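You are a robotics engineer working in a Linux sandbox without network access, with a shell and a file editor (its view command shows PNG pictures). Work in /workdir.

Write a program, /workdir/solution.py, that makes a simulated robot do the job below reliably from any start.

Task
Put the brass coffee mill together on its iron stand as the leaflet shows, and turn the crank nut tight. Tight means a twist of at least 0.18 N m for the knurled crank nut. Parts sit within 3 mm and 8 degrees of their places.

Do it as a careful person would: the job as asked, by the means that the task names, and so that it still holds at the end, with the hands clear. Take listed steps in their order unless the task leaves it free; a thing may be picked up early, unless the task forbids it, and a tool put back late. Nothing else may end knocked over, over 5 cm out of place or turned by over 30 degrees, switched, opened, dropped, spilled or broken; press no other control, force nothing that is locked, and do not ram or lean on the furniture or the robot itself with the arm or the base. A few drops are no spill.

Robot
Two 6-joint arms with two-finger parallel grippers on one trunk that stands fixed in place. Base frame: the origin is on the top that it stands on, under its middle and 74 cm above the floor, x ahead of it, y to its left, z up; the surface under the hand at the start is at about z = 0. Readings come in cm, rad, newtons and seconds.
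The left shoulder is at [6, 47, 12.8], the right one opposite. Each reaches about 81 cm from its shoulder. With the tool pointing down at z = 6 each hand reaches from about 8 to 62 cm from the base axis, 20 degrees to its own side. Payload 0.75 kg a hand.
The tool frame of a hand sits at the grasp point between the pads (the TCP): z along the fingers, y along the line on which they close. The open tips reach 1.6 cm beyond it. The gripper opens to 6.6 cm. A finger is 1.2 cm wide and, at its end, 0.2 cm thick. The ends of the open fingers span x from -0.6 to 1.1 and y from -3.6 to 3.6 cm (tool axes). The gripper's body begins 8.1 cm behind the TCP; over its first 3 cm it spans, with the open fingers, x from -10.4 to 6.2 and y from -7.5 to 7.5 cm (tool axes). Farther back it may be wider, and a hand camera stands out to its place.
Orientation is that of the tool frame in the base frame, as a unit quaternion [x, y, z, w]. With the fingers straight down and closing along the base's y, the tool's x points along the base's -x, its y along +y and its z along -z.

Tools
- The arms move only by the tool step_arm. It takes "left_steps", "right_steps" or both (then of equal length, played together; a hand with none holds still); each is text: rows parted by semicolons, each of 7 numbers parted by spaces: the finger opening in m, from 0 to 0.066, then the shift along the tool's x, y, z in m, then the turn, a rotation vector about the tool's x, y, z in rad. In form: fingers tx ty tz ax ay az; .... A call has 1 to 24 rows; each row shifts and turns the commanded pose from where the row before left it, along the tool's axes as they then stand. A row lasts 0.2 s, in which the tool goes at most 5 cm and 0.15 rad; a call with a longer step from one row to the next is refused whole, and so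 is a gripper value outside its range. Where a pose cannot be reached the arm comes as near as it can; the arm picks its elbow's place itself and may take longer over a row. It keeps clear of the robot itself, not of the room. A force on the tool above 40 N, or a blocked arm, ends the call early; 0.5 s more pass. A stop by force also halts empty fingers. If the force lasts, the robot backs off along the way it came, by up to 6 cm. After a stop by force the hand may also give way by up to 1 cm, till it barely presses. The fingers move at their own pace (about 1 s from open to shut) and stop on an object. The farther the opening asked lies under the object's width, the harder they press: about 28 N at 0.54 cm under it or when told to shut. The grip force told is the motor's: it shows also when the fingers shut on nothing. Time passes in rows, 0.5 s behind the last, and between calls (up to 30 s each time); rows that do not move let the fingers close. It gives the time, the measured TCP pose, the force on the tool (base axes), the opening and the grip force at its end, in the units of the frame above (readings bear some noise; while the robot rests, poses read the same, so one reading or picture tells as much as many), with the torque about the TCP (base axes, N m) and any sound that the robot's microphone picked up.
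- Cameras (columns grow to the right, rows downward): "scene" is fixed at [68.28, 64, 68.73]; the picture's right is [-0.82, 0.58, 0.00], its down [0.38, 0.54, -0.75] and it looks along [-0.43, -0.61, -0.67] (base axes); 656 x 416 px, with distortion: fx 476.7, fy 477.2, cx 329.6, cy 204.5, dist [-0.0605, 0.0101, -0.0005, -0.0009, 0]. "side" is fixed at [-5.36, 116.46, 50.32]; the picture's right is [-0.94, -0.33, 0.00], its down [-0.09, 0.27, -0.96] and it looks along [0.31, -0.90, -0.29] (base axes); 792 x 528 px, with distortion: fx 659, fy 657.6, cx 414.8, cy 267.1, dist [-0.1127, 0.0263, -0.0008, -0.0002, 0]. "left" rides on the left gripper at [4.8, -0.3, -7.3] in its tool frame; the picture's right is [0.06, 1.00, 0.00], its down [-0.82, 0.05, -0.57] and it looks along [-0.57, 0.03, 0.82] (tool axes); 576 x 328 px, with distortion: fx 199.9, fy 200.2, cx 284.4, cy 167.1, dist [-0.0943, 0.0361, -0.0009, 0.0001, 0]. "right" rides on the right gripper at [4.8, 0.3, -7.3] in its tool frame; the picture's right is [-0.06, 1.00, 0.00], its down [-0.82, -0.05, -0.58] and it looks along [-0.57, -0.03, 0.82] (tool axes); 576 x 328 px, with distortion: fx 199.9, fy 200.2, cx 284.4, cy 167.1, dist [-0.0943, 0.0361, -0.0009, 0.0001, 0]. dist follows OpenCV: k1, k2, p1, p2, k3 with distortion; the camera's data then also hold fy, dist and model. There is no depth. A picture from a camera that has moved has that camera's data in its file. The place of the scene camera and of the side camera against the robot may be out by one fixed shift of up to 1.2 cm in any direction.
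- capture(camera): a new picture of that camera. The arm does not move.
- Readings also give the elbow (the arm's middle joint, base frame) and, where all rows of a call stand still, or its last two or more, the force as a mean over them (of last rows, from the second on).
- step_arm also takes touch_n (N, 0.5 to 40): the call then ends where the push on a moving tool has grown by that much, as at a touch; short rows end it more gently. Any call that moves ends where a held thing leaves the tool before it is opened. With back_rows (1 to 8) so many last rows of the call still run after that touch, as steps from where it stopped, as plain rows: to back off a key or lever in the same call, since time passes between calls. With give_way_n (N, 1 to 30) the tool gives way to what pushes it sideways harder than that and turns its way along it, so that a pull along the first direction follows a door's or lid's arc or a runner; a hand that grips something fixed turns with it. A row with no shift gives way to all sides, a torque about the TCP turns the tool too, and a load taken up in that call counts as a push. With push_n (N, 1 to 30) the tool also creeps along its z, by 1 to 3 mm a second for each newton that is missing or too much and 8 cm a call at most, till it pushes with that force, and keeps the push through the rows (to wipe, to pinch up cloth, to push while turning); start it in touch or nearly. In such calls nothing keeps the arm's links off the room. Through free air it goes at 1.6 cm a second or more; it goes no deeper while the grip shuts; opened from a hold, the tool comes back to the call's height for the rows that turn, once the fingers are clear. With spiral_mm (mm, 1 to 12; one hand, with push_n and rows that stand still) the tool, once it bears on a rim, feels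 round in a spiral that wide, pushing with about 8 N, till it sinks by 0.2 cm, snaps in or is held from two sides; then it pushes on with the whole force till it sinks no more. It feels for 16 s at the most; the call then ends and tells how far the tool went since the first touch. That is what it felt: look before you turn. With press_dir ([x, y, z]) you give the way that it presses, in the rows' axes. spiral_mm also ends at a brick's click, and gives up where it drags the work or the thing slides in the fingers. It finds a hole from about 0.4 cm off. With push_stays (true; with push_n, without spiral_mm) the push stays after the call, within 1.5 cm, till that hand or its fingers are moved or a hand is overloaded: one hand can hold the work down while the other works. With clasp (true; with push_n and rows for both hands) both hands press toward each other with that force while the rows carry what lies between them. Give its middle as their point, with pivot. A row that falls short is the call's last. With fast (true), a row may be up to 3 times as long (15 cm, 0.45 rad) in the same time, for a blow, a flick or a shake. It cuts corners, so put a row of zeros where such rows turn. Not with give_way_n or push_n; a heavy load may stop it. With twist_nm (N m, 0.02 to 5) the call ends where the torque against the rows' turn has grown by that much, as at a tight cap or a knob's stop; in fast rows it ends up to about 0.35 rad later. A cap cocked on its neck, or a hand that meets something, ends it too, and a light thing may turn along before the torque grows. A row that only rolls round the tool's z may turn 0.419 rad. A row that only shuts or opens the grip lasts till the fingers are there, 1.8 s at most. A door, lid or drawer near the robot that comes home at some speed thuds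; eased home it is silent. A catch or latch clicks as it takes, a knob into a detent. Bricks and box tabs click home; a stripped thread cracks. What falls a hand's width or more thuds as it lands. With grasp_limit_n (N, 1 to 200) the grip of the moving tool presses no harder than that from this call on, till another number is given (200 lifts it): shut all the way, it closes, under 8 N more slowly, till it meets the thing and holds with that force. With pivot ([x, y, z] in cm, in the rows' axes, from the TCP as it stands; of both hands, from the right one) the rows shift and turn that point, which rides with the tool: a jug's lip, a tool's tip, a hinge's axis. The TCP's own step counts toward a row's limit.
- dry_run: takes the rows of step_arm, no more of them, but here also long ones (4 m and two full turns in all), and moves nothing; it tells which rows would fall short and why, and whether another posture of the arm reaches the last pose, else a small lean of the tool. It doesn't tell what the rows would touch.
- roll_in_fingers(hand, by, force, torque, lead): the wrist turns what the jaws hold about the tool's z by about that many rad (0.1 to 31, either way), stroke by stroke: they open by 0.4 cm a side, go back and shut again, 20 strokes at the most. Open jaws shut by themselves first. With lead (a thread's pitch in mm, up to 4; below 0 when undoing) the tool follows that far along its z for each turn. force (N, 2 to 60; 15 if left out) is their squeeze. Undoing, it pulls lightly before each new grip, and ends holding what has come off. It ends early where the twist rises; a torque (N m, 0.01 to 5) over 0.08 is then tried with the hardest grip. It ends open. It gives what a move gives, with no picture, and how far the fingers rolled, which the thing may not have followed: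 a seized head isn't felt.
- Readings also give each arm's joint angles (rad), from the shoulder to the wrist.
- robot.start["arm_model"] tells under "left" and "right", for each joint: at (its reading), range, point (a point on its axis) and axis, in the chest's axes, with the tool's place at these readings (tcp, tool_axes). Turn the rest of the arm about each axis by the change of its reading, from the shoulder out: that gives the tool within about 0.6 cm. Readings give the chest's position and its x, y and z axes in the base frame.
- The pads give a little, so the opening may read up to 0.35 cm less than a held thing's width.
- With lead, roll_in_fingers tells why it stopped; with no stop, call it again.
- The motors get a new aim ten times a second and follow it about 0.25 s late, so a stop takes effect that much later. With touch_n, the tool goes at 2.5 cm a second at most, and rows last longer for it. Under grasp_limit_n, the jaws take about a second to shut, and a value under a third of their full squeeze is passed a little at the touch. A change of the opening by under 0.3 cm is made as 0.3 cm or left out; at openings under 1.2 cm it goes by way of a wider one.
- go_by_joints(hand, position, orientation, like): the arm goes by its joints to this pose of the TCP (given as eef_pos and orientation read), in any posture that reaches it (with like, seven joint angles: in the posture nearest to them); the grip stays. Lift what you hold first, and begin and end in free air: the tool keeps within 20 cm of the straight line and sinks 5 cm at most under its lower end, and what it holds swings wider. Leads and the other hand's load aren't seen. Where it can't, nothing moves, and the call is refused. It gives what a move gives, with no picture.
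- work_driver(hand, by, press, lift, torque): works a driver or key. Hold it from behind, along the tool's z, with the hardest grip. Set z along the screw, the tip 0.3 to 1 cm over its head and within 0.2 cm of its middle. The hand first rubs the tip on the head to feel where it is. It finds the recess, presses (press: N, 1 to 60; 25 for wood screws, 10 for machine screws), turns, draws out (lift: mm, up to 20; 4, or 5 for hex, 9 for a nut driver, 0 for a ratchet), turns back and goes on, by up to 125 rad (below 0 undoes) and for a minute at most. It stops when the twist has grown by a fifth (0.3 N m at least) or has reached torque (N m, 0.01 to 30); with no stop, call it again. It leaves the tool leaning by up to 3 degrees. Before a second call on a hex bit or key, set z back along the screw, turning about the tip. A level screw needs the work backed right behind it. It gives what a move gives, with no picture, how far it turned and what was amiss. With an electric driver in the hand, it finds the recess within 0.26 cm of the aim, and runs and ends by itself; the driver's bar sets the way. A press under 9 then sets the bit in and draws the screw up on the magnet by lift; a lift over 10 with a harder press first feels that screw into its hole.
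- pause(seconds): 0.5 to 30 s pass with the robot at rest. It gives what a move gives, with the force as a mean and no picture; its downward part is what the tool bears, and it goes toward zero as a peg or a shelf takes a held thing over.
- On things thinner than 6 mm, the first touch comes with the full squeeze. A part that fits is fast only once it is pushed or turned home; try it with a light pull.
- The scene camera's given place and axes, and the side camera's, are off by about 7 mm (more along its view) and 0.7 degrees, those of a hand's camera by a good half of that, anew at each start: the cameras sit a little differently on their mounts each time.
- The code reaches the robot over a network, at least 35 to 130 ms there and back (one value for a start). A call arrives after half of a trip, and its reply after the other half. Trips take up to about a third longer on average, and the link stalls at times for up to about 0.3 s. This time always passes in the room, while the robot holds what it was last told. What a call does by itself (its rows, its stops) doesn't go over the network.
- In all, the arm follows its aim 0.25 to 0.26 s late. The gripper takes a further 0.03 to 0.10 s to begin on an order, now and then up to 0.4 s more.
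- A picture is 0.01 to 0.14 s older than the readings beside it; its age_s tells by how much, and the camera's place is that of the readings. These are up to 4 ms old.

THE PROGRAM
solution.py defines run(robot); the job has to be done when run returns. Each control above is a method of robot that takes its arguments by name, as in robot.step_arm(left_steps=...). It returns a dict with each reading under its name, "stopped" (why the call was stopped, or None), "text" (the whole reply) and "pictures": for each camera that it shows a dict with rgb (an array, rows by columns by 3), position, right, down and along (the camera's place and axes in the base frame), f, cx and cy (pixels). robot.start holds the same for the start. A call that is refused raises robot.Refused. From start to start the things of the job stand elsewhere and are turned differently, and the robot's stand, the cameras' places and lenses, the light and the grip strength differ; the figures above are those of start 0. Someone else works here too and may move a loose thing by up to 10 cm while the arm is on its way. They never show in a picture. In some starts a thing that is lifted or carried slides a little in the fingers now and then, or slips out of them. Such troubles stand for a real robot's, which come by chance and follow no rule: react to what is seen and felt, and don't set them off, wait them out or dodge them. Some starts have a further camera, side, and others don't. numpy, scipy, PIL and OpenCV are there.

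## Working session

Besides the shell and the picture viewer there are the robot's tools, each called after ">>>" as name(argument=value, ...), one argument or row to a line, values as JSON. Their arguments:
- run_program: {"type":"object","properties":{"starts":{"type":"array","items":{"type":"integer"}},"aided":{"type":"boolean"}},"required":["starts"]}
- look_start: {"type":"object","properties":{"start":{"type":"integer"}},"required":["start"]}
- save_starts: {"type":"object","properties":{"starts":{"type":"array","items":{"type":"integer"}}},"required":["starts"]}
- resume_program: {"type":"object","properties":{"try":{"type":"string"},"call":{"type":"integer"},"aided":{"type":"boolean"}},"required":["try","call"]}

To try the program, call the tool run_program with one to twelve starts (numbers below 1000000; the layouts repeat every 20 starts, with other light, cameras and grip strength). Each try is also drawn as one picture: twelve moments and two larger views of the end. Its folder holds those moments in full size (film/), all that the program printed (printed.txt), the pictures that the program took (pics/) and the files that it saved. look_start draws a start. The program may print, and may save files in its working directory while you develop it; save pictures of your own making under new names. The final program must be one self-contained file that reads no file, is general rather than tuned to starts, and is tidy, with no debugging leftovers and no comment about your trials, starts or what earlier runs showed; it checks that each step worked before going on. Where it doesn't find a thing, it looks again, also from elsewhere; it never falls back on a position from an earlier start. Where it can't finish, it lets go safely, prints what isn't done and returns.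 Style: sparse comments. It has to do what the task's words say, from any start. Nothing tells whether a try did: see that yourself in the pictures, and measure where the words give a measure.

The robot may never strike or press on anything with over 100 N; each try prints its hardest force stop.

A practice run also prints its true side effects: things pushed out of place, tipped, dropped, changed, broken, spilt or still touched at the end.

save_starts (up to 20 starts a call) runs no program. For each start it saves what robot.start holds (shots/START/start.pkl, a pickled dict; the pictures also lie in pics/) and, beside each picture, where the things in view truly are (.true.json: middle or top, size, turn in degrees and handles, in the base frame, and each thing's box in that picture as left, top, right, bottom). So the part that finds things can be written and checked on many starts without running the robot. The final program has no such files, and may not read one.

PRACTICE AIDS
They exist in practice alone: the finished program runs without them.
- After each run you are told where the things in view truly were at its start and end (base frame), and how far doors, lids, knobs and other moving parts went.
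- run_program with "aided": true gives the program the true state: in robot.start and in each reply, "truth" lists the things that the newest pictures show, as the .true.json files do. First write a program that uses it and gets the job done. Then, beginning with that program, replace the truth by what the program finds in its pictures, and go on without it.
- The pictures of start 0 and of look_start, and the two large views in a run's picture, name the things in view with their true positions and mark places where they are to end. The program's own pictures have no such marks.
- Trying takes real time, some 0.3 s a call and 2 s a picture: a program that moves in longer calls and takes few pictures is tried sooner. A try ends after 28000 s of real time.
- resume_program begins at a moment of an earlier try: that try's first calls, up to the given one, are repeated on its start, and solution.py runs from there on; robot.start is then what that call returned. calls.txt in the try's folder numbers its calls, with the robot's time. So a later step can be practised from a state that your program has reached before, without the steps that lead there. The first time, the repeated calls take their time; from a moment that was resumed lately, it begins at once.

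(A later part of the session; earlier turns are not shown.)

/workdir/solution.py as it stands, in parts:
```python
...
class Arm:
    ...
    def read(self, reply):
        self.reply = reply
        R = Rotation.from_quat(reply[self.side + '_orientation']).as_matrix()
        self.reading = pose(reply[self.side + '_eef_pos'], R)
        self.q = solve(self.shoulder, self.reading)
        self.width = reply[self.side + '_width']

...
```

View /workdir/pics/s.png

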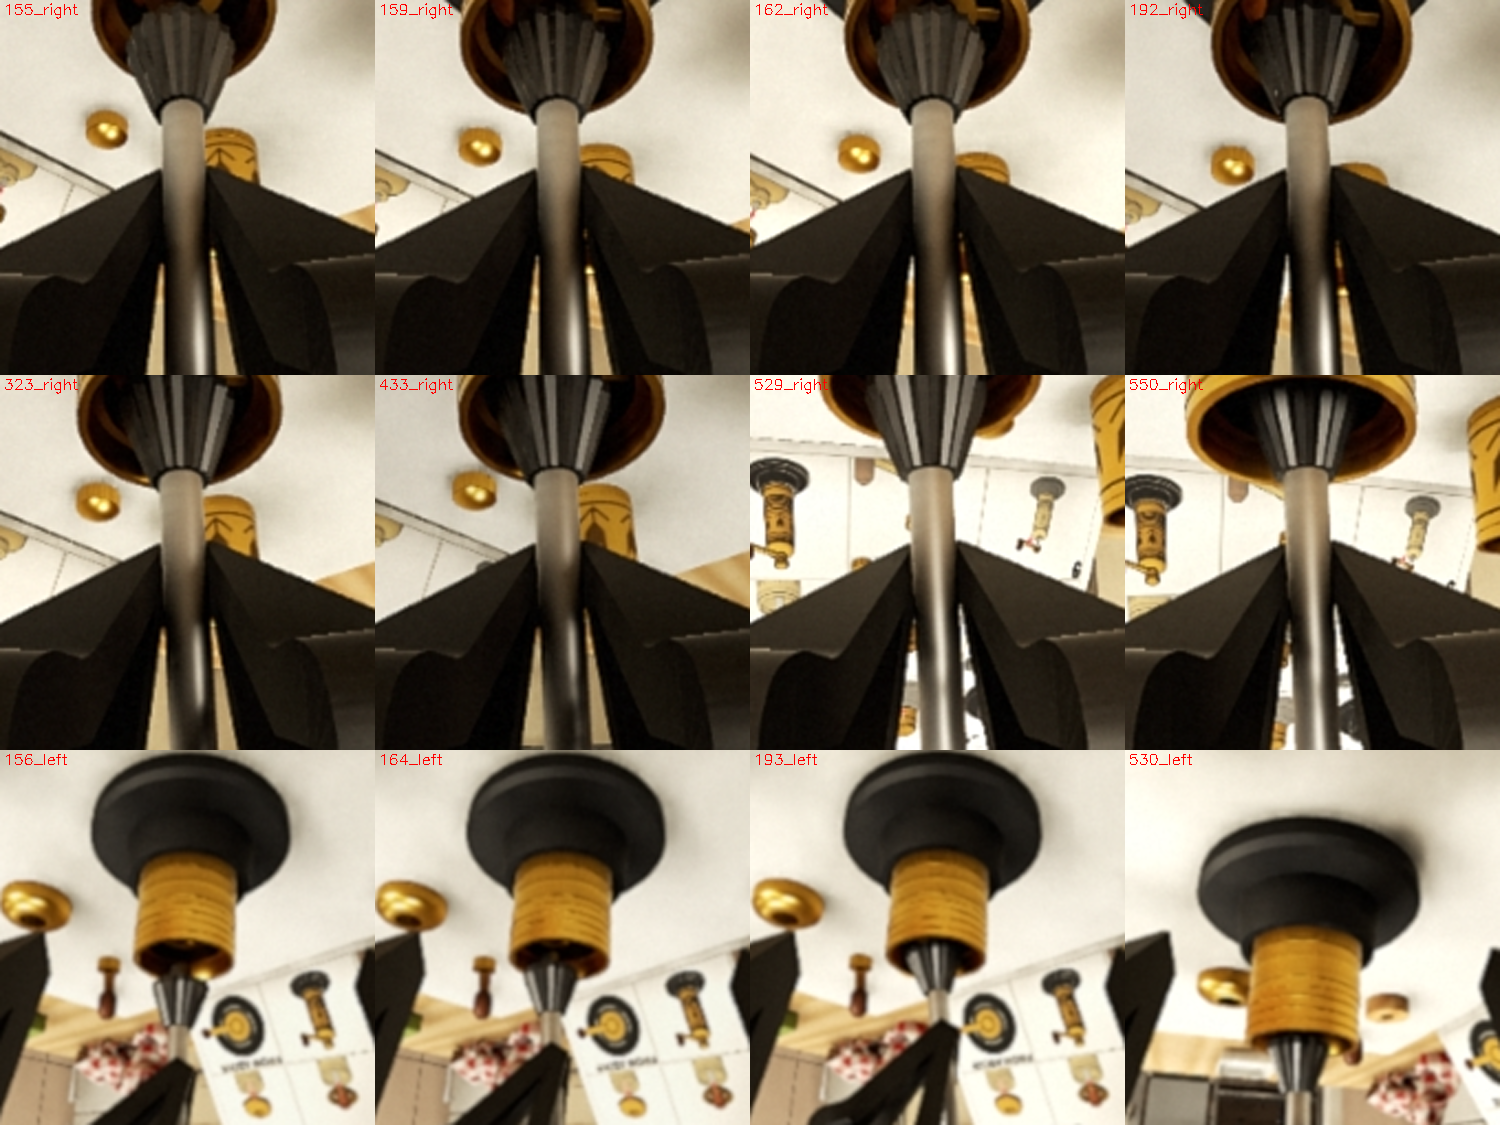

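```bash
cd /workdir && md5sum solution.py dev/final_039.py && wc -l solution.py && python3 -c "import ast;ast.parse(open('solution.py').read());print('parses')" && grep -nE "open\(|pickle|truth|imwrite|imread|np\.load|np\.save|os\.|sys\." solution.py | head -20; echo ---; grep -nE "^\s*#|  # " solution.py | head -60; echo ---; ls runs | tail -14
```

```text
a1f698082775b4164d1b3d79e6ce2eb2  solution.py
a1f698082775b4164d1b3d79e6ce2eb2  dev/final_039.py
2077 solution.py
parses
---
28:# ---------------------------------------------------------------- geometry
113:# ---------------------------------------------------------------- shapes
258:# Each part's origin is the middle of its foot; the crank's is that of its hub, with its bar along x.
282:# For a part that has toppled: the angles about its x axis at which it can lie, the point to take it by, its width
283:# there, and the tilt from which it still falls back on its foot.
297:# A finger's outline as its camera sees it, in the tool frame with the jaws shut, and the rest of what it hides.
315:# Plain solids that enclose each part, for keeping clear of it.
321:# ---------------------------------------------------------------- vision
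468:# The radius of the dark blob that a part makes on the table, and the heights at which its middle may appear.
473:# What likeness a clear view of each part gives: some have edges that seldom show.
647:# ---------------------------------------------------------------- arm
652:SLACK = np.array([5, 9, 7, 1.5, 1, 2.5]) * 1e-3  # how far friction lets each joint trail
653:# Doubt about the joints' zeros, their sag under gravity and the turn of the camera on its mount.
921:# ---------------------------------------------------------------- map
1036:# ---------------------------------------------------------------- room
1184:# ---------------------------------------------------------------- gauging a fit
1320:# ---------------------------------------------------------------- finding things
1505:# ---------------------------------------------------------------- building the mill
1536:# Where the fingertips press on a part that sits tight: the jaws' opening and the height over its foot.
1539:# The force of each press in turn, the gap that calls for it, and the tilt up to which it is made.
1570:            yaw += np.sign(arm.shoulder[1]) * 35 * DEG  # a hand that leans this far needs its wrist bent sideways
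1728:                # A part that is well in sinks the rest of the way once the fingers are off it, or is pressed home.
1813:# ---------------------------------------------------------------- tightening the nut
1815:TWIST = 0.45  # N m; friction under the nut takes a share, and at least 0.18 has to be left
1816:FLATS = np.pi / 4  # the pads hold the knurl best across its flats, which come round this often
1954:        # The last strokes are made with the jaws closing along the push that the barred crank puts on the nut.
1991:            arm.settle(pose(-1.7 * aside) @ arm.tool, PAD, 0.03, 0.2, 3 * DEG)  # it springs back by a part of the way
1996:# ---------------------------------------------------------------- the job
---
038_start2
038_start31
038_start38
038_start9
039_start110
039_start111
039_start112
039_start113
039_start114
039_start115
039_start116
039_start117
039_start118
039_start119
```

```bash
cd /workdir && ls runs/039_start113 runs/039_start116 | head -40; echo; cat runs/039_start113/printed.txt | tail -40; echo; cat runs/039_start116/printed.txt | tail -30
```

```text
runs/039_start113:
calls.txt
film
film.png
pics
printed.txt
solution.py

runs/039_start116:
calls.txt
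film
film.png
pics
printed.txt
solution.py

Setback: the spindle does not go on
Setback: the spindle does not go on
The mill is put together and its nut is tight.

Setback: the housing is not where it was
Setback: the spindle is not on its seat
The mill is put together and its nut is tight.
```

```bash
cd /workdir && cat src/g_gauge.py && cat src/k_run.py
```

```text
# ---------------------------------------------------------------- gauging a fit

def best_fit(view, shape, T, spread, good=0.5, **options):
    """Fits a shape, and tries again more widely while the fit is poor."""
    found = fit(view, shape, T, np.array(spread), **options)
    for wider in (1.0, 2.0, 3.0):
        if found.score < good:
            again = fit(view, shape, T, np.array(spread) * wider, **options)
            found = again if again.score > found.score + 0.02 * wider else found
    return found


def spread_of(name, shift, lean, rise=None):
    return [shift, shift, shift if rise is None else rise, lean, lean, turn_spread(name, max(lean, shift / 5))]


def about(T, point):
    """Takes a small motion about a point to the same motion about the origin of T."""
    A = np.eye(6)
    A[:3, 3:] = np.cross(np.eye(3), point - T[:3, 3])
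    return A


def motion(A, B, point):
    """The small motion about a point that takes pose A to pose B."""
    w = rotvec(B[:3, :3] @ A[:3, :3].T)
    return np.r_[B[:3, 3] - A[:3, 3] + np.cross(w, point - A[:3, 3]), w]


def tower_shape(stack):
    return Shape(*[solid.moved(T[2, 3]) for name, T in stack.items() if name != 'crank'
                   for solid in SHAPES[name].solids])


class Gauge:
    """Measures a part against the one it goes onto, with the cameras of both hands.

    One camera is sure across its view and unsure along it, so the two make up for each other."""

    def __init__(self, room, arm, name):
        self.room, self.arm, self.name = room, arm, name
        self.towers = {eye: room.stand for eye in room.arms}
        self.doubt, self.score = 0.5, 0.0

    def fits(self, eye, part, mate):
        """The tower, the mate and the part in one camera's picture."""
        view, stack, arm = eye.look(), self.room.stack, self.arm
        shift = pose(self.towers[eye][:3, 3] - self.towers[arm][:3, 3])
        hand = [] if eye is arm else [(arm.shape, shift @ arm.tool)]
        tower = best_fit(view, tower_shape(stack), self.towers[eye], spread_of('stand', self.doubt, 0.01, 0.25), 0.42,
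                         others=hand + [(SHAPES[self.name], shift @ part)])
        if tower.score > 0.36:
            self.towers[eye] = tower.T
        high = (0, 0, part[2, 3] - self.towers[arm][2, 3])
        part = pose(apply(self.towers[eye], high) - apply(self.towers[arm], high)) @ part if hand else part
        places = {name: self.towers[eye] @ T for name, T in stack.items()}
        around = [(SHAPES[name], T) for name, T in places.items() if name != mate and abs(T[2, 3] - part[2, 3]) < 9]
        own = best_fit(view, SHAPES[self.name], part, spread_of(self.name, 0.2 if hand else 0.12, 0.04), 0.42,
                       others=hand + around + [(SHAPES[mate], places[mate])], held=bool(eye.part))
        under = fit(view, SHAPES[mate], places[mate], np.array(spread_of(mate, 0.07, 0.02)),
                    others=hand + around + [(SHAPES[self.name], own.T)])
        overlay(view, [tower, under, own])  # DEV
        return view, (tower, under, own)

    def __call__(self, part, mate, height):
        """The part's pose, and the point on the mate's axis at this height over the stand's foot."""
        stack, pictures = self.room.stack, []
        for eye in (self.arm, self.arm.other):
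            pictures.append(self.fits(eye, part, mate))
            if eye is self.arm and pictures[0][1][2].score > 0.4:
                part = pictures[0][1][2].T
        scores = np.array([[found.score for found in fits] for _, fits in pictures])
        if scores[:, 0].max() < 0.36:
            raise Lost('stand', self.room.stand[:3, 3])
        self.doubt, self.score = 0.25, scores[:, 2].max()
        tower = self.towers[self.arm]
        poses, point = [tower, tower @ stack[mate], part], apply(tower, (0, 0, height))
        select = np.eye(24).reshape(4, 6, 24)
        play = (0.25, 0.03) if mate == 'spindle' and 'bearing' not in stack else (0.12, 0.015)
        droop = 4 if mate == 'crank' else 1
        priors = [(select[0], np.r_[0, 0, 0, np.cross(tower[:3, 2], UP)], [0.6] * 3 + [0.012] * 3),
                  (select[1] - select[0], np.zeros(6), spread_of(mate, play[0], play[1] * droop, 0.1)),
                  (select[2], np.zeros(6), spread_of(self.name, 0.4, 0.1)),
                  (select[3], np.zeros(6), [1.0] * 3 + [0.012] * 3)]
        seen = []
        for second, (view, fits) in enumerate(pictures):
            ray = point - view.T[:3, 3]
            noise = np.diag([0.025] * 3 + [0.006] * 3) ** 2
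            noise[:3, :3] += 0.012 ** 2 * np.outer(ray, ray)
            for k, found in enumerate(fits):
                if found.score > 0.33:
                    A = about(found.T, point)
                    W = np.linalg.inv(np.linalg.inv(A.T @ found.info @ A / 3 + 1e-4 * np.eye(6)) + noise)
                    seen.append((select[k] + second * select[3], motion(poses[k], found.T, point), W))
        x, trust = np.zeros(24), np.ones(len(seen))
        for _ in range(4):
            terms = [(J, z, np.diag(np.array(sd) ** -2.0)) for J, z, sd in priors]
            terms += [(J, z, W * t) for (J, z, W), t in zip(seen, trust)]
            x = np.linalg.solve(sum(J.T @ W @ J for J, _, W in terms), sum(J.T @ W @ z for J, z, W in terms))
            trust = [1 / (1 + (z - J @ x) @ W @ (z - J @ x) / 12) for J, z, W in seen]
        self.tower, under, part = (nudged(T, about(T, point) @ d) for T, d in zip(poses, x.reshape(4, 6)))
        target = apply(under, (0, 0, height - stack[mate][2, 3]))
        if mate != 'stand':
            now = inv(self.tower) @ under
            stack[mate] = pose([*now[:2, 3], stack[mate][2, 3]], now[:3, :3])
        if self.arm.part:
            self.arm.hold = inv(self.arm.tool) @ part
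        note_gauge(self, part, mate, target, height, scores, trust)  # DEV
        return part, target


def stack_offsets(room, views):
    """How far each outer part of the finished mill lies from its place over the stand, going by side views."""
    places = {name: pose(T[2, 3] * UP) for name, T in room.stack.items() if name not in ('spindle', 'ring', 'crank')}
    size = 3 * len(places) + 6 * len(views)
    H, g = np.eye(size) / 0.2 ** 2, np.zeros(size)
    sums = np.kron(np.tri(len(places), size // 3), np.eye(3)).reshape(-1, 3, size)
    sums[:, :, :3] = 0
    for k, view in enumerate(views):
        tower = best_fit(view, tower_shape(room.stack), room.stand, spread_of('stand', 0.5, 0.01, 0.25), 0.42)
        if tower.score < 0.36:
            raise Trouble('the mill is not seen well')
        own = size - 6 * (k + 1) + np.arange(6)
        fits = []  # DEV
        H[own, own] = np.repeat([1.0, 0.007], 3) ** -2
        g[own[3:]] = np.cross(tower.T[:3, 2], UP) / 0.007 ** 2
        for name, total in zip(places, sums):
            T = tower.T @ places[name]
            found = fit(view, SHAPES[name], T, np.array(spread_of(name, 0.15, 0.008, 0.12)),
                        others=[(SHAPES[other], tower.T @ U) for other, U in places.items() if other != name])
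            fits.append(found)  # DEV
            if found.score > 0.33:
                J = np.vstack([total, np.zeros((3, size))])
                J[:, own] = about(T, tower.T[:3, 3])
                noise = np.diag([0.02] * 3 + [0.002] * 3) ** 2
                W = np.linalg.inv(np.linalg.inv(found.info / 3 + 1e-4 * np.eye(6)) + noise)
                H, g = H + J.T @ W @ J, g + J.T @ W @ motion(T, found.T, T[:3, 3])
        overlay(view, fits)  # DEV
    return dict(zip(places, sums @ np.linalg.solve(H, g)))


# ---------------------------------------------------------------- the job

class Job:
    def __init__(self, robot):
        self.robot = robot
        self.room = Room([Arm(robot, 'left'), Arm(robot, 'right')])
        self.scout = Scout(self.room)
        self.builder = Builder(self.scout)
        self.tightener, self.askew = None, None

    @property
    def missing(self):
        return [name for name in STEPS if name not in self.room.stack]

    @property
    def undone(self):
        steps = ['put on the ' + name for name in self.missing]
        if not (self.tightener and self.tightener.tight):
            return steps + ['tighten the nut']
        return ['check the mill'] if self.askew is None else ['seat the ' + name for name in self.askew]

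    def advance(self):
        if self.missing:
            self.tightener = None
            self.builder.add(self.missing[0])
            return
        self.tightener = self.tightener or Tightener(self.scout)
        if not self.tightener.tight:
            self.tightener.screw_down()
        else:
            self.askew = self.tightener.straighten()

    def recover(self, trouble):
        """Frees the empty hands, and marks a part that has gone from its place as one to look for."""
        for arm in self.room.arms:
            if not arm.part:
                arm.back_off()
        if isinstance(trouble, Lost) and not (self.tightener and self.tightener.tight):
            if trouble.name != 'stand':
                self.room.stack.pop(trouble.name, None)
            self.room.map.vacate(trouble.name)
            self.scout.lost[trouble.name] = trouble.place
            if trouble.fell:
                self.scout.fallen.add(trouble.name)

    def run(self):
        self.scout.survey()
        attempts, trouble = collections.Counter(), None
        while self.askew is None:
            attempts[self.undone[0]] += 1
            if attempts[self.undone[0]] > 10:
                raise trouble or Trouble('the grip that is needed cannot be had')
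            try:
                if trouble:
                    self.recover(trouble)
                checkpoint(self, self.undone[0].split()[-1 if self.missing else 0])  # DEV
                self.advance()
                trouble = None
            except Trouble as error:
                trouble = error
                print('Setback:', trouble)
                note('setback')  # DEV
        checkpoint(self, 'end')  # DEV

    def withdraw(self):
        """Sets down what is still held and takes both hands clear."""
        for arm in sorted(self.room.arms, key=lambda arm: not arm.part):
            try:
                if arm.part:
                    self.builder.set_down(arm)
                else:
                    arm.back_off()
                self.room.park(arm)
            except (Trouble, self.robot.Refused) as trouble:
                print('The %s hand could not go back: %s' % (arm.side, trouble))


def run(robot):
    job = Job(robot)
    try:
        job.run()
    except (Trouble, robot.Refused) as trouble:
        print('Giving up:', trouble)
    job.withdraw()
    print('Not done: ' + ', '.join(job.undone) if job.undone else 'The mill is put together and its nut is tight.')
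```

```bash
cd /workdir && cat src/i_build.py
```

```text
# ---------------------------------------------------------------- building the mill

def opening_for(width):
    return min(6.6, round(width + 2.0, 1))


class Step:
    """How a part is held and where it goes; heights are those of its foot over the stand's.

    gates lists what it has to be threaded onto: the mate, the height at which they meet, and the aim's allowance."""

    def __init__(self, seat, gates, grip_height, leans, width):
        self.seat, self.gates, self.grip_height, self.leans, self.width = seat, gates, grip_height, leans, width
        self.opening = opening_for(width)
        self.hover = gates[0][1] + 2.5
        self.watch_height = 8.0 if seat < 10 else 18.0


TIP = 19.3
NUT_DOWN = 18.4
STEPS = {
    'cup': Step(1.4, [('stand', 3.6, 0.25)], 3.4, (20, 10, 30, 40), 5.1),
    'housing': Step(5.4, [('cup', 6.2, 0.25)], 1.8, (20, 10, 30, 40), 5.1),
    'spindle': Step(5.6, [('housing', 6.6, 0.2)], 5.5, (32, 40, 50, 56), 1.0),
    'ring': Step(7.0, [('spindle', TIP, 0.5), ('housing', 8.0, 0.2)], 2.0, (32, 40), 4.4),
    'barrel': Step(8.0, [('spindle', TIP, 0.6), ('ring', 9.4, 0.2)], 5.3, (25, 15, 35, 45), 5.1),
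    'bearing': Step(14.4, [('spindle', TIP, 0.2), ('barrel', 15.0, 0.15)], 2.15, (20, 10, 30, 40), 1.8),
    'cover': Step(15.4, [('spindle', TIP, 0.35), ('bearing', 17.2, 0.2)], 0.0, (15, 5, 25, 35), 5.1),
    'crank': Step(17.6, [('spindle', TIP, 0.15), ('spindle', 18.45, 0.25)], 0.0, (15, 5, 25, 35), 2.1),
    'nut': Step(19.0, [('crank', TIP, 0.15)], 0.85, (10, 0, 20, 30), 2.6),
}
# Where the fingertips press on a part that sits tight: the jaws' opening and the height over its foot.
RIMS = {'cup': (4.5, 4.8), 'housing': (4.5, 2.6), 'ring': (3.6, 2.4), 'barrel': (4.5, 7.0), 'bearing': (4.2, 1.0),
        'cover': (2.6, 1.6)}
# The force of each press in turn, the gap that calls for it, and the tilt up to which it is made.
PRESSES = ((22, 0.25, 9), (30, 0.06, 15), (30, 0.12, 15), (30, 0.2, 15), (30, 0.25, 15), (0, np.inf, 0))
OUT_OF_REACH = 30


def grip_pose(name, yaw, lean):
    """The tool's pose in a part's frame, with the fingertips clear of what the part stands on."""
    height = max(STEPS[name].grip_height, 0.12 + 0.5 * np.cos(lean) + 0.55 * np.sin(lean))
    return pose(height * UP, attitude(yaw, lean)) @ pose(-PAD)


def handle_pose(name, yaw, lean):
    """The tool's pose in the frame of a toppled part, for standing it up again."""
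    return pose(FALLEN[name].handle, attitude(yaw, lean)) @ pose(-PAD)


def needs_righting(name, T):
    return toppled(T) and name != 'spindle'


class Builder:
    """Takes the parts one by one and puts them on the tower."""

    def __init__(self, scout):
        self.scout, self.room, self.map, self.stack = scout, scout.room, scout.map, scout.room.stack
        self.square, self.righting = None, False

    def holding(self, arm, name, hold, foot, turn=0.0):
        """The tool's pose that holds a part upright at this point, the crank in line with the spindle's square."""
        yaw = self.square + turn if name == 'crank' == arm.part else arm.azimuth(foot) - facing(hold[:3, :3].T)
        if name == 'spindle' and hold[2, 2] > -np.cos(45 * DEG):
            yaw += np.sign(arm.shoulder[1]) * 35 * DEG  # a hand that leans this far needs its wrist bent sideways
        return pose(foot, rot_z(yaw)) @ inv(hold)

    def postures(self, arm, name, hold):
        """The arm's joint angles as it takes a part down to its seat."""
        heights = np.linspace(STEPS[name].hover, STEPS[name].seat, 3)
        return [arm.joints(self.holding(arm, name, hold, apply(self.room.stand, h * UP))) for h in heights]

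    def placing_cost(self, arm, name, hold):
        return min(OUT_OF_REACH, max(strain(q) for q in self.postures(arm, name, hold)))

    def grip_cost(self, arm, name, G, opening):
        q = arm.joints(G)
        cost = (strain(q) + strain(arm.joints(backed(G, 6)))) / 2 if G[2, 2] < -0.35 else np.inf
        if cost < np.inf:
            cost += 3 * max(0, 6.5 - self.room.distance(np.linspace(*arm.true_chain(q)[1][2:4], 8)).min())
            skin = gripper(opening).skin
            P = np.vstack([apply(backed(G, d), skin) for d in (0, 3, 6)])
            room = self.room.distance(P, [name]).min()
            above = self.room.distance(np.vstack([apply(raised(G, d), skin) for d in (4, 9)]), [name]).min()
            cost += 1.5 * max(0, 2.2 - room) ** 2 + 40 * max(0, 0.4 - room) + 2 * max(0, 1.5 - above)
            cost += 30 * max(0, 0.05 - self.room.above_floor(P).min())
        return cost

    def choose_grip(self, name, T):
        """The cost, the arm, the grip and the part's width in it that are best for a part that lies at T."""
        options, leans, righting = [], STEPS[name].leans, needs_righting(name, T)
        grip_at, width = (handle_pose, FALLEN[name].width) if righting else (grip_pose, STEPS[name].width)
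        if name == 'crank':
            yaws = np.array([0, np.pi]) + np.pi / 2 * righting
        else:
            yaws = np.arctan2(T[2, 1], T[2, 0]) + np.arange(0, 360, 15) * DEG
        for arm, lean in itertools.product(self.room.arms, range(-145, 146, 5) if righting else leans):
            if righting:
                later = max(0, abs(lean - 4) - 40) / 15 + max(0, abs(lean - 4) - 52) / 5
            else:
                later = self.placing_cost(arm, name, inv(grip_at(name, 0, lean * DEG))) + abs(lean - leans[0]) / 15
            for grip in [grip_at(name, yaw, lean * DEG) for yaw in yaws]:
                options.append((self.grip_cost(arm, name, T @ grip, opening_for(width)) + later, arm, grip, width))
        return min(options, key=lambda option: option[0])

    def aim_crank(self, arm):
        """Of the four ways that the crank fits, takes one that suits this arm and leaves room for the later steps."""
        options, turner = [], self.room.nearer
        barred = turner.azimuth(self.room.stand[:3, 3]) - np.sign(turner.shoulder[1]) * 80 * DEG
        for self.square in self.square + np.arange(4) * np.pi / 2:
            self.stack['crank'] = pose(STEPS['crank'].seat * UP, rot_z(self.square))
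            nut = self.choose_grip('nut', self.map.spots['nut'].T)[0] if 'nut' in self.map.spots else 0
            in_the_way = 10 * max(0, 1.1 - abs(wrap(self.square - barred)))
            options.append((self.placing_cost(arm, 'crank', arm.hold) + min(nut, 20) + in_the_way, self.square))
            del self.stack['crank']
        self.square = min(options)[1]

    def take(self, name):
        """Picks a part up; returns the arm that holds it."""
        self.scout.search([name])
        if name not in self.map.spots:
            raise Trouble('the %s is nowhere to be seen' % name)
        if name in self.scout.fallen:
            self.scout.inspect(name)
        spot = self.map.spots[name]
        spot.T = self.room.surfaced(spot.T, spot.T[:3, 3] + UP)
        self.righting = needs_righting(name, spot.T)
        cost, arm, grip, width = self.choose_grip(name, spot.T)
        note('grip', name, arm.side, 'lean %.0f/%.0f' % (np.arccos(-grip[2, 2]) / DEG, np.arccos(-(spot.T @ grip)[2, 2]) / DEG), 'cost %.1f' % cost, arm.joints(spot.T @ grip))  # DEV
        if cost == np.inf:
            raise Trouble('the %s is out of reach' % name)
        if self.righting:
            self.room.park(arm.other)
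        else:
            busy = [arm.joints(backed(spot.T @ grip, d)) for d in (0, 6)] + self.postures(arm, name, inv(grip))
            self.scout.watch(arm.other, STEPS[name].watch_height, busy)
        arm.opening = opening_for(width)
        self.room.go(arm, backed(spot.T @ grip, 6))
        for shift, back in ((0.4, 2.0), (0.2, 0.0)):
            lean = shift / max(4, SIZE[name][1]) if spot.floor is None else 0.015
            spot.T = self.scout.sight(arm, name, spot.T, shift, lean)
            arm.settle(backed(spot.T @ grip, back), PAD, 0.08 + back / 10, 0.12 + back / 5)
        note_grasp(arm, name, spot.T @ grip)  # DEV
        arm.jaws(0)
        if abs(arm.width + 0.15 - width) > 0.45:
            arm.let_go(opening_for(width))
            raise Lost(name, spot.T[:3, 3])
        if name == 'spindle' and self.room.holder is None and not toppled(spot.T):
            self.room.holder = spot.T
        self.map.vacate(name)
        arm.part, arm.hold, arm.grip_width = name, inv(arm.tool) @ spot.T, arm.width
        arm.follow([arm.nearest(raised(arm.tool, dz)) for dz in (0.8, 1.6, 2.6, 4.0)])
        view = arm.look()
        found = best_fit(view, SHAPES[name], arm.tool @ arm.hold, spread_of(name, 0.2, 0.05), held=True)
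        overlay(view, [found])  # DEV
        note('held', name, arm.width, (inv(arm.tool) @ found.T - arm.hold)[:3, 3], 'tilt %.0f score %.2f' % (tilt(found.T) / DEG, found.score), tstr(name))  # DEV
        if found.score > 0.4:
            arm.hold = inv(arm.tool) @ found.T
        if name == 'crank' and not self.righting:
            self.aim_crank(arm)
        return arm

    def resting_place(self, arm, tilts):
        """A free place on the board for the held part, and how it is to be turned and tilted there."""
        name, room, options = arm.part, self.room, []
        places = apply(room.board, [(x, y, BOARD_TOP) for x in range(-9, 10, 3) for y in range(-24, 25, 4)])
        reach = 5.0 if name in SHAFTS else SIZE[name][0]
        costs = 2 * np.maximum(0, 5 + reach - room.distance(places)) + 0.1 * np.hypot(places[:, 0] - 27, places[:, 1])
        sideways = unit(np.cross(arm.hold[2, :3], UP)) if name != 'crank' else (np.sign(arm.hold[2, 1]), 0, 0)
        middle = (3.6, 0, 1) if name == 'crank' else SIZE[name][1] / 2 * UP
        for angle, yaw in itertools.product(tilts, range(0, 360, 20)):
            T = pose(R=rot_z(yaw * DEG) @ rot(-np.array(sideways) * angle * DEG)) @ pose(-np.array(middle))
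            T = raised(T, -SHAPES[name].lowest(T))
            for k in np.argsort(costs)[:12]:
                U = pose(places[k]) @ T
                cost = self.grip_cost(arm, name, U @ inv(arm.hold), opening_for(arm.grip_width + 0.15))
                options.append((cost + costs[k] + angle / 8, U))
        cost, T = min(options, key=lambda option: option[0])
        note('set down', name, 'tilt %.0f lean %.0f cost %.1f' % (tilt(T) / DEG, np.arccos(-(T @ inv(arm.hold))[2, 2]) / DEG, cost), apply(T, middle), arm.joints(T @ inv(arm.hold)))  # DEV
        if cost == np.inf:
            raise Trouble('there is no place for the %s' % name)
        return T

    def set_down(self, arm):
        """Puts the held part where both hands can get at it: on its foot if the grip allows, else on its side."""
        name = arm.part
        self.room.park(arm.other)
        T = self.resting_place(arm, [*range(0, FALLEN[name].steady + 1, 5), min(95, FALLEN[name].angles[0])])
        self.room.go(arm, raised(T, 4) @ inv(arm.hold))
        arm.settle(raised(T, 1.4) @ inv(arm.hold), PAD, 0.3, 0.2)
        arm.lower(PAD, 2.4)
        self.map.spots[name] = Spot(name, arm.tool @ arm.hold)
        self.scout.fallen.add(name)
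        arm.let_go(opening_for(arm.grip_width + 0.15))
        note('released', tstr(name))  # DEV

    def align(self, gauge, mate, height, allowance, attempt):
        """Brings the held part over its mate, just above this height; returns the point to aim its foot at."""
        arm = gauge.arm
        aside = level(2.4 * attempt) * 0.03 * attempt * (attempt > 1)
        turn = (0, 0, 6, -6, 0, 12, -12)[attempt] * DEG
        for tries in range(8):
            part, target = gauge(arm.tool @ arm.hold, mate, height)
            miss = part[:3, 3] - target - aside
            over = np.clip(miss[2], 0.55, min(0.6 + norm(miss[:2]), 2.0))
            goal = self.holding(arm, arm.part, arm.hold, target + aside + over * UP, turn)
            skew = norm(rotvec(goal[:3, :3] @ arm.tool[:3, :3].T))
            close = norm(miss[:2]) < allowance + 0.02 * tries and 0.22 < miss[2] < 0.7 + 3 * allowance
            if close and skew < (2.5 + 0.5 * tries) * DEG:
                return target + aside
            if strain(arm.joints(goal)) == np.inf:
                break
            arm.settle(goal, arm.hold[:3, 3], 0.06 + 0.1 * norm(miss[:2]), 0.2 + 0.1 * norm(miss[:2]))
        raise Trouble('the %s cannot be lined up' % gauge.name)

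    def thread(self, gauge, gate, end, last):
        """Takes the held part through a gate and down to the height end."""
        arm, (mate, height, allowance) = gauge.arm, gate
        for attempt in range(7):
            mouth = self.align(gauge, mate, height, allowance, attempt)
            foot = height + (arm.tool @ arm.hold)[2, 3] - mouth[2]
            for again in range(3):
                foot -= arm.lower(arm.hold[:3, 3], foot - end, mouth)
                note('lowered to %.2f of %.2f' % (foot, end))  # DEV
                if foot < end + 0.25 and not last:
                    return
                part, mouth = gauge(arm.tool @ arm.hold, mate, height)
                miss = part[:3, 3] - mouth
                foot = height + miss[2]
                # A part that is well in sinks the rest of the way once the fingers are off it, or is pressed home.
                if (foot < end + 0.3 or again and last) and miss[2] < -0.05 and norm(miss[:2]) < 0.25:
                    return
                if last and attempt > 1 and gauge.name in RIMS and miss[2] < 0.15 and norm(miss[:2]) < 0.12:
                    return
                if miss[2] > -0.25:
                    break
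                arm.settle(self.holding(arm, arm.part, arm.hold, mouth + miss[2] * UP), arm.hold[:3, 3], 0.05, 0.3)
        raise Trouble('the %s does not go on' % gauge.name)

    def put_on(self, arm):
        name, step = arm.part, STEPS[arm.part]
        hover = apply(self.room.stand, step.hover * UP)
        if norm((arm.tool @ arm.hold)[:2, 3] - hover[:2]) > 2:
            self.room.go(arm, self.holding(arm, name, arm.hold, hover - 4 * level(arm.azimuth(hover))))
        self.scout.watch(arm.other, step.watch_height, self.postures(arm, name, arm.hold))
        gauge = Gauge(self.room, arm, name)
        ends = [min(low[1] + 0.6, high[1] - 0.5) for high, low in zip(step.gates, step.gates[1:])] + [step.seat]
        try:
            for gate, end in zip(step.gates, ends):
                if end == step.seat or (arm.tool @ arm.hold)[2, 3] - self.room.stand[2, 3] > gate[1] - 0.4:
                    self.thread(gauge, gate, end, end == step.seat)
            part = arm.tool @ arm.hold
        except Lost as lost:
            if lost.name != name:
                raise
            part = pose(apply(gauge.towers[arm], step.seat * UP), (arm.tool @ arm.hold)[:3, :3])
        arm.let_go(step.opening)
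        self.check_seat(gauge, part)

    def press_home(self, arm, name, part, force):
        """Presses a part down with the fingertips, which start a little short since they slide out under load."""
        opening, height = RIMS[name]
        top = apply(part, height * UP) - 0.014 * force * level(arm.azimuth(part[:3, 3]))
        T = arm.over(top, STEPS[name].leans[0] if name == 'ring' else 15) @ pose(-FINGERTIP)
        arm.jaws(opening)
        arm.follow(arm.line(raised(T, 2)))
        arm.settle(raised(T, 0.9), FINGERTIP, 0.05, 0.2)
        arm.lower(FINGERTIP, 1.2)
        arm.push(force)
        arm.let_go(STEPS[name].opening)

    def check_seat(self, gauge, part):
        name, step = gauge.name, STEPS[gauge.name]
        for force, gap_left, slant in PRESSES:
            part, seat = gauge(part, step.gates[-1][0], step.seat)
            miss = part[:3, 3] - seat
            if gauge.score < 0.42 or miss[2] < (NUT_DOWN - step.seat if name == 'nut' else 0) - 0.45:
                raise Lost(name, seat, True)
            if not (name in RIMS and miss[2] > gap_left and norm(miss[:2]) < 0.35 and tilt(part) < slant * DEG):
                break
            self.press_home(gauge.arm, name, part, force)
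            part = raised(part, -miss[2] / 2)
        lenient = name in ('crank', 'nut') or name in RIMS and miss[2] < 0.1
        if norm(miss[:2]) > 0.35 or miss[2] > 0.4 or tilt(part) > (14 if lenient else 6) * DEG:
            self.map.spots[name] = Spot(name, part)
            raise Trouble('the %s is not on its seat' % name)
        self.stack[name] = pose([*(inv(gauge.tower) @ part)[:2, 3], step.seat], part[:3, :3])

    def is_on(self, name):
        """Whether a part that was lost sight of at the tower sits in its place after all."""
        room, step = self.room, STEPS[name]
        if name in self.map.spots or norm((self.scout.lost.get(name, np.zeros(3)) - room.stand[:3, 3])[:2]) > 3:
            return False
        self.scout.surround(step.watch_height)
        try:
            self.check_seat(Gauge(room, room.nearer, name), room.stand @ pose(step.seat * UP, rot_z(self.square or 0)))
        except Lost as lost:
            if lost.name != name:
                raise
        return name in self.stack

    def add(self, name):
        self.scout.search(['stand'])
        if name == 'crank' and self.square is None:
            self.square = self.scout.find_square()
        arm = next((arm for arm in self.room.arms if arm.part == name), None)
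        if arm or not self.is_on(name):
            arm = arm or self.take(name)
            if self.righting or self.placing_cost(arm, name, arm.hold) == OUT_OF_REACH:
                self.set_down(arm)
            else:
                self.put_on(arm)
```

```bash
cd /workdir && cat src/j_nut.py && cat dev/offerr.py && cat dev/drift.py
```

```text
# ---------------------------------------------------------------- tightening the nut

TWIST = 0.45  # N m; friction under the nut takes a share, and at least 0.18 has to be left
FLATS = np.pi / 4  # the pads hold the knurl best across its flats, which come round this often
NUT_OPENING = 4.0


class Tightener:
    """One hand turns the nut, stroke by stroke, while the other bars the crank's way so that the spindle stays."""

    def __init__(self, scout):
        self.scout, self.room = scout, scout.room
        self.nut = (self.room.stand @ self.room.stack['nut'])[:3, 3]
        self.idle, self.widths, self.tight = [], [2.33], False
        best = min(self.plans(), key=lambda plan: plan[0], default=[np.inf])
        if best[0] == np.inf:
            raise Trouble('the nut is out of reach')
        self.arm, self.lean, self.yaws, self.post, self.way = best[1:]
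        note('post', self.arm.side, self.lean, '%.1f %.1f' % (self.yaws[0], self.yaws[-1]), 'turn %.0f' % (wrap(self.way - self.arm.azimuth(self.nut)) / DEG), 'cost %.1f' % best[0])  # DEV

    def on_nut(self, yaw):
        """The tool's pose with the pads on the knurl and the fingertips just above the crank's hub."""
        return self.arm.over(self.nut + 0.55 * UP, self.lean, yaw / DEG) @ pose(-PAD)

    def sweep(self):
        """The hand's lean and the yaws that it can pass, clockwise, on the side away from the other hand."""
        sweeps, side = [], np.sign(self.arm.shoulder[1])
        for self.lean in (0, 4, 8, 12, 16, 20, 25):
            yaws = [0.0]
            for step, count in ((0.14 * side, 15), (-0.14 * side, 3)):
                for yaw in step * np.arange(1, count + 1):
                    q = self.arm.joints(self.on_nut(yaw))
                    if strain(q) == np.inf or q[2] < 0.58:
                        break
                    yaws.append(yaw)
            sweeps.append((min(np.ptp(yaws), 2.0) - self.lean / 25, self.lean, np.sort(yaws)[::-1]))
        return max(sweeps, key=lambda sweep: sweep[0])[1:]

    def plans(self):
        """Ways to share the work: cost, turning arm, its lean and yaws, the barring hand's pose and its bearing."""
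        room, axis = self.room, apply(self.room.stand, 19.4 * UP)
        for self.arm in room.arms:
            arm, post = self.arm, self.arm.other
            self.lean, yaws = self.sweep()
            hand, bar = copy.copy(arm), copy.copy(post)
            hand.opening, bar.opening = NUT_OPENING, 0.0
            swept = np.vstack([hand.skin(arm.joints(self.on_nut(yaw))) for yaw in yaws])
            for turn, lean in itertools.product((90, 75, 105, 60, 45), (48, 55, 40)):
                way = arm.azimuth(axis) - np.sign(arm.shoulder[1]) * turn * DEG
                point = axis + 7.3 * level(way)
                T = post.over(point, lean, wrap(way + np.pi - post.azimuth(point)) / 2 / DEG) @ pose((-PAD[0], 0, 0))
                free = min(room.distance(bar.skin(post.joints(backed(T, d)))).min() for d in (0, 2, 4))
                gaps = room.from_arm(bar, post.joints(T), swept).reshape(len(yaws), -1).min(1)
                cost = strain(post.joints(T)) + abs(turn - 90) / 30 + abs(lean - 48) / 10 + 10 * max(0, 1.5 - free)
                for cut in range(min(5, len(yaws) - 1)):
                    keep = slice(0, len(yaws) - cut) if arm.side == 'left' else slice(cut, None)
                    span = np.ptp(yaws[keep])
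                    yield (cost + 3 * max(0, 1.6 - gaps[keep].min()) + 6 / span + 10 * max(0, 1.3 - span)
                           + self.lean / 6, arm, self.lean, yaws[keep], T, way)

    def roll(self, yaws, **options):
        """Turns the hand from the first of these yaws through the others, about its pads; returns how far it got."""
        arm, start = self.arm, facing(self.arm.tool)
        steps = [arm.joints(self.on_nut(yaw) @ pose((PAD[0], 0, 0))) for yaw in yaws]
        path, pads = [arm.q + q - steps[0] for q in steps[1:]], apply(arm.tool, PAD)
        arm.follow([q + arm.wrist_step(q, PAD, pads - apply(arm.true_chain(q)[0], PAD)) for q in path], **options)
        asked = yaws[-1] - yaws[0]
        return yaws[0] + asked / 2 + wrap(facing(arm.tool) - start - asked / 2)

    def swing_back(self, yaw, start):
        self.arm.jaws(NUT_OPENING)
        self.roll(np.linspace(yaw, start, 2 + int(abs(start - yaw) / 0.4)), fast=True)
        if start > yaw + 0.3:
            self.idle.append(-self.arm.twist)

    def approach(self, yaw):
        """Brings the open fingers down round the nut, which is found by way of the whole mill."""
        arm, high = self.arm, (self.nut[2] - self.room.stand[2, 3]) * UP
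        arm.follow(arm.line(backed(self.on_nut(yaw), 3), 3))
        view, mill = arm.look(), tower_shape({**self.room.stack, 'nut': pose(high)})
        tower = best_fit(view, mill, pose(self.nut - high), spread_of('stand', 0.5, 0.015, 0.3))
        found = best_fit(view, SHAPES['nut'], pose(apply(tower.T, high)), spread_of('nut', 0.2, 0.02, 0.15))
        overlay(view, [tower, found])  # DEV
        note('approach', found.T[:3, 3] - self.nut, '%.2f %.2f' % (tower.score, found.score))  # DEV
        if found.score < 0.42:
            raise Lost('nut', self.nut)
        self.nut = found.T[:3, 3]
        arm.settle(raised(self.on_nut(yaw), 0.2), PAD, 0.15, 0.2)

    def grip(self, yaw, depth):
        """Looks at the nut between the open fingers, centres them on it and shuts them."""
        arm, view = self.arm, self.arm.look()
        found = best_fit(view, SHAPES['nut'], pose(self.nut), spread_of('nut', 0.2, 0.02, 0.15), held=True)
        overlay(view, [found])  # DEV
        if found.score > 0.4:
            self.nut = np.r_[apply(found.T, 0.7 * UP)[:2], (found.T[2, 3] + self.nut[2]) / 2]
        else:
            self.approach(yaw)
        arm.settle(self.on_nut(yaw), PAD, 0.07, depth, 3 * DEG)
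        arm.jaws(0)
        note('nut', found.T[:3, 3], '%.2f' % found.score, apply(arm.tool, PAD) - self.nut - 0.55 * UP, arm.width, nut_truth())  # DEV
        if not 2.0 < arm.width < 2.8:
            raise Trouble('the fingers have missed the nut')
        self.widths.append(arm.width)

    @property
    def on_flats(self):
        return abs(self.arm.width - np.percentile(self.widths, 10)) < 0.065

    @property
    def twist(self):
        """The twist on the nut: what the wrist reads, less what it read while it turned freely."""
        return self.arm.twist - (np.median([0.1, 0.1] + self.idle[:20]))

    def spin(self):
        """A whole stroke, for a nut that runs freely; returns the same as press."""
        yaw = self.roll(self.yaws, twist_nm=0.14)
        if self.arm.reply['stopped']:
            return yaw, yaw, 0.14, False
        self.idle.append(self.arm.twist)
        if self.arm.width > 2:
            self.widths.append(self.arm.width)
        return yaw, yaw, self.twist, False

    def press(self, yaw):
        """Turns on in small steps until the twist is reached or the jaws are forced apart.

        Returns the yaw at the end, that of the knurl's flats, the greatest twist, and whether it met a limit."""
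        twists, flats, end, firm = [0.0], yaw, max(yaw - FLATS - 0.1, self.yaws[-1]), self.on_flats
        log = []  # DEV
        while twists[-1] < TWIST and yaw > end + 0.03 and self.on_flats == firm and self.arm.width > 2:
            step = min(np.interp(twists[-1], (0.05, 0.25), (0.13, 0.05)), max(0.04, yaw - end))
            yaw = min(self.roll([yaw, yaw - step]), yaw - 0.2 * step)
            twists.append(self.twist)
            flats = yaw if max(twists) < 0.07 else flats
            log.append('%.0f:%.2f%s' % (yaw / DEG, twists[-1], '' if self.on_flats else '/%.2f' % self.arm.width))  # DEV
        note('press', ' '.join(log), self.arm.width, apply(self.arm.tool, PAD) - self.nut)  # DEV
        limit = twists[-1] >= TWIST or firm and not self.on_flats
        yaw = self.roll([yaw, yaw + 0.02 + 0.45 * max(twists[-1], 0)])
        return yaw, flats if limit else yaw, max(twists), limit

    def screw_down(self):
        arm, room, yaws, post = self.arm, self.room, self.yaws, self.arm.other
        room.park(post)
        arm.opening, post.opening = NUT_OPENING, 0.0
        room.go(arm, backed(self.on_nut(yaws[len(yaws) // 2]), 3))
        room.go(post, backed(self.post, 4), False)
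        post.settle(self.post, PAD, 0.2, 0.2)
        self.approach(yaws[0])
        # The last strokes are made with the jaws closing along the push that the barred crank puts on the nut.
        top = np.clip(wrap(self.way + np.pi - arm.azimuth(self.nut)) + FLATS, yaws[-1] + 1.4, yaws[0])
        firm, start, turned, proof, regrips = False, yaws[0], 0.0, 0.0, 0
        while proof < 1:
            if turned > 26 * np.pi:
                raise Trouble('the nut does not get tight')
            if norm(apply(post.tool, PAD) - apply(self.post, PAD)) > 1:
                note('post off', apply(post.tool, PAD) - apply(self.post, PAD))  # DEV
                post.settle(self.post, PAD, 0.3, 0.3)
            self.grip(start, 0.12 if firm else 0.25)
            if firm and not self.on_flats and regrips < 3:
                yaw, flats, regrips = start, start + FLATS / 3, regrips + 1
            else:
                yaw, flats, twist, limit = self.press(start) if firm else self.spin()
                turned, regrips = turned + max(start - yaw, 0.8), 0
                proof = max(0, proof + (np.interp(twist, (0.15, 0.25, 0.36), (0, 0.2, 0.34)) if limit else -0.1))
                firm = twist > 0.11 or limit or proof > 0
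                note('stroke %.0f total %.0f twist %.2f friction %.2f proof %.2f' % ((start - yaw) / DEG, turned / DEG, twist, arm.twist - self.twist, proof), arm.width, 'LIMIT' if limit else '')  # DEV
            start = top - (top - flats) % FLATS if firm else yaws[0]
            if proof < 1:
                self.swing_back(yaw, start)
        self.tight = True
        room.stack.update(crank=pose(STEPS['crank'].seat * UP, rot_z(self.way + 0.25)), nut=pose(NUT_DOWN * UP))
        arm.let_go(NUT_OPENING + 0.6)
        post.let_go(0)

    def straighten(self):
        """Checks the whole mill, and draws its top back over the stand where the work has pushed it aside."""
        arm, room, yaw = self.arm, self.room, self.yaws[np.abs(self.yaws).argmin()]
        for tries in range(4):
            self.scout.surround(11)
            offsets = stack_offsets(room, [eye.look() for eye in room.arms])
            note('offsets', {name: (10 * d).round(1).tolist() for name, d in offsets.items()}, true_offsets())  # DEV
            aside = np.mean([offsets[name] for name in ('barrel', 'bearing', 'cover', 'nut')], 0) * (1, 1, 0)
            if norm(aside) < 0.12 + 0.02 * tries or tries == 3:
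                break
            arm.opening = NUT_OPENING
            room.go(arm, backed(self.on_nut(yaw), 3))
            self.approach(yaw)
            self.grip(yaw, 0.2)
            arm.settle(pose(-1.7 * aside) @ arm.tool, PAD, 0.03, 0.2, 3 * DEG)  # it springs back by a part of the way
            arm.let_go(NUT_OPENING)
        return [name for name, offset in offsets.items() if norm(offset[:2]) > 0.4 or abs(offset[2]) > 0.5]


import glob, re, os, sys, numpy as np
np.set_printoptions(suppress=True, precision=1)
E=[]
for d in sorted(glob.glob('runs/038_*') + glob.glob('runs/034_*') if len(sys.argv) < 2 else glob.glob('runs/%s_*' % sys.argv[1])):
    txt = open(d + ('/notes.txt' if os.path.exists(d + '/notes.txt') else '/printed.txt')).read()
    out=[]
    for m in re.finditer(r"offsets (\{.*\}) \| (.*)", txt):
        v = eval(m.group(1)); t = {a: np.array(eval(b)) for a, b in re.findall(r'(\w+) (-?\d+,-?\d+)', m.group(2))}
        a = np.mean([v[n][:2] for n in ('barrel', 'bearing', 'cover', 'nut')], 0); b = np.mean([t[n] for n in ('bar', 'bea', 'cov', 'nut')], 0)
        out.append('%s/%s' % (a, b)); E.append(a - b)
    print(d[5:].ljust(13), ' '.join(out))
E=np.array(E); print(E.mean(0), E.std(0), len(E))
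import pickle, glob, re, sys, numpy as np
for d in sorted(glob.glob('runs/038_*') + glob.glob('runs/034_*') if len(sys.argv) < 2 else glob.glob('runs/%s_*' % sys.argv[1])):
    import os
    txt = open(d + ('/notes.txt' if os.path.exists(d + '/notes.txt') else '/printed.txt')).read(); L = pickle.load(open(d + '/log.pkl', 'rb'))
    cps = {}
    for m in re.finditer(r'\[(\d+)\] CHECKPOINT (\w+)', txt): cps.setdefault(m.group(2), int(m.group(1)))
    sides = {m.group(1): m.group(2)[0] for m in re.finditer(r'\] grip (\w+) (\w+)', txt)}
    def at(n, names):
        t = [r for r in L if r['call'] <= n][-1]['truth']; s = np.array(t['stand']['centre'])
        return ' '.join('%d,%d' % tuple(np.round(10 * (np.array(t[k]['centre']) - s)[:2])) for k in names).ljust(6 * len(names))
    print(d[5:].ljust(13), str(L[-1]['truth']['stand']['centre'][:2]).ljust(13), sides['cup'] + sides['housing'] + sides['ring'] + sides['barrel'],
          '|c', at(cps['housing'], ['cup']), '|h', at(cps['spindle'], ['cup', 'housing']), '|r', at(cps['barrel'], ['cup', 'housing', 'ring']),
          '|n', at(cps['tighten'], ['cup', 'housing', 'ring', 'cover']), '|t', at(cps['check'] + 10, ['cup', 'housing', 'ring', 'cover']), '|e', at(9999, ['housing', 'ring', 'cover']))
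```

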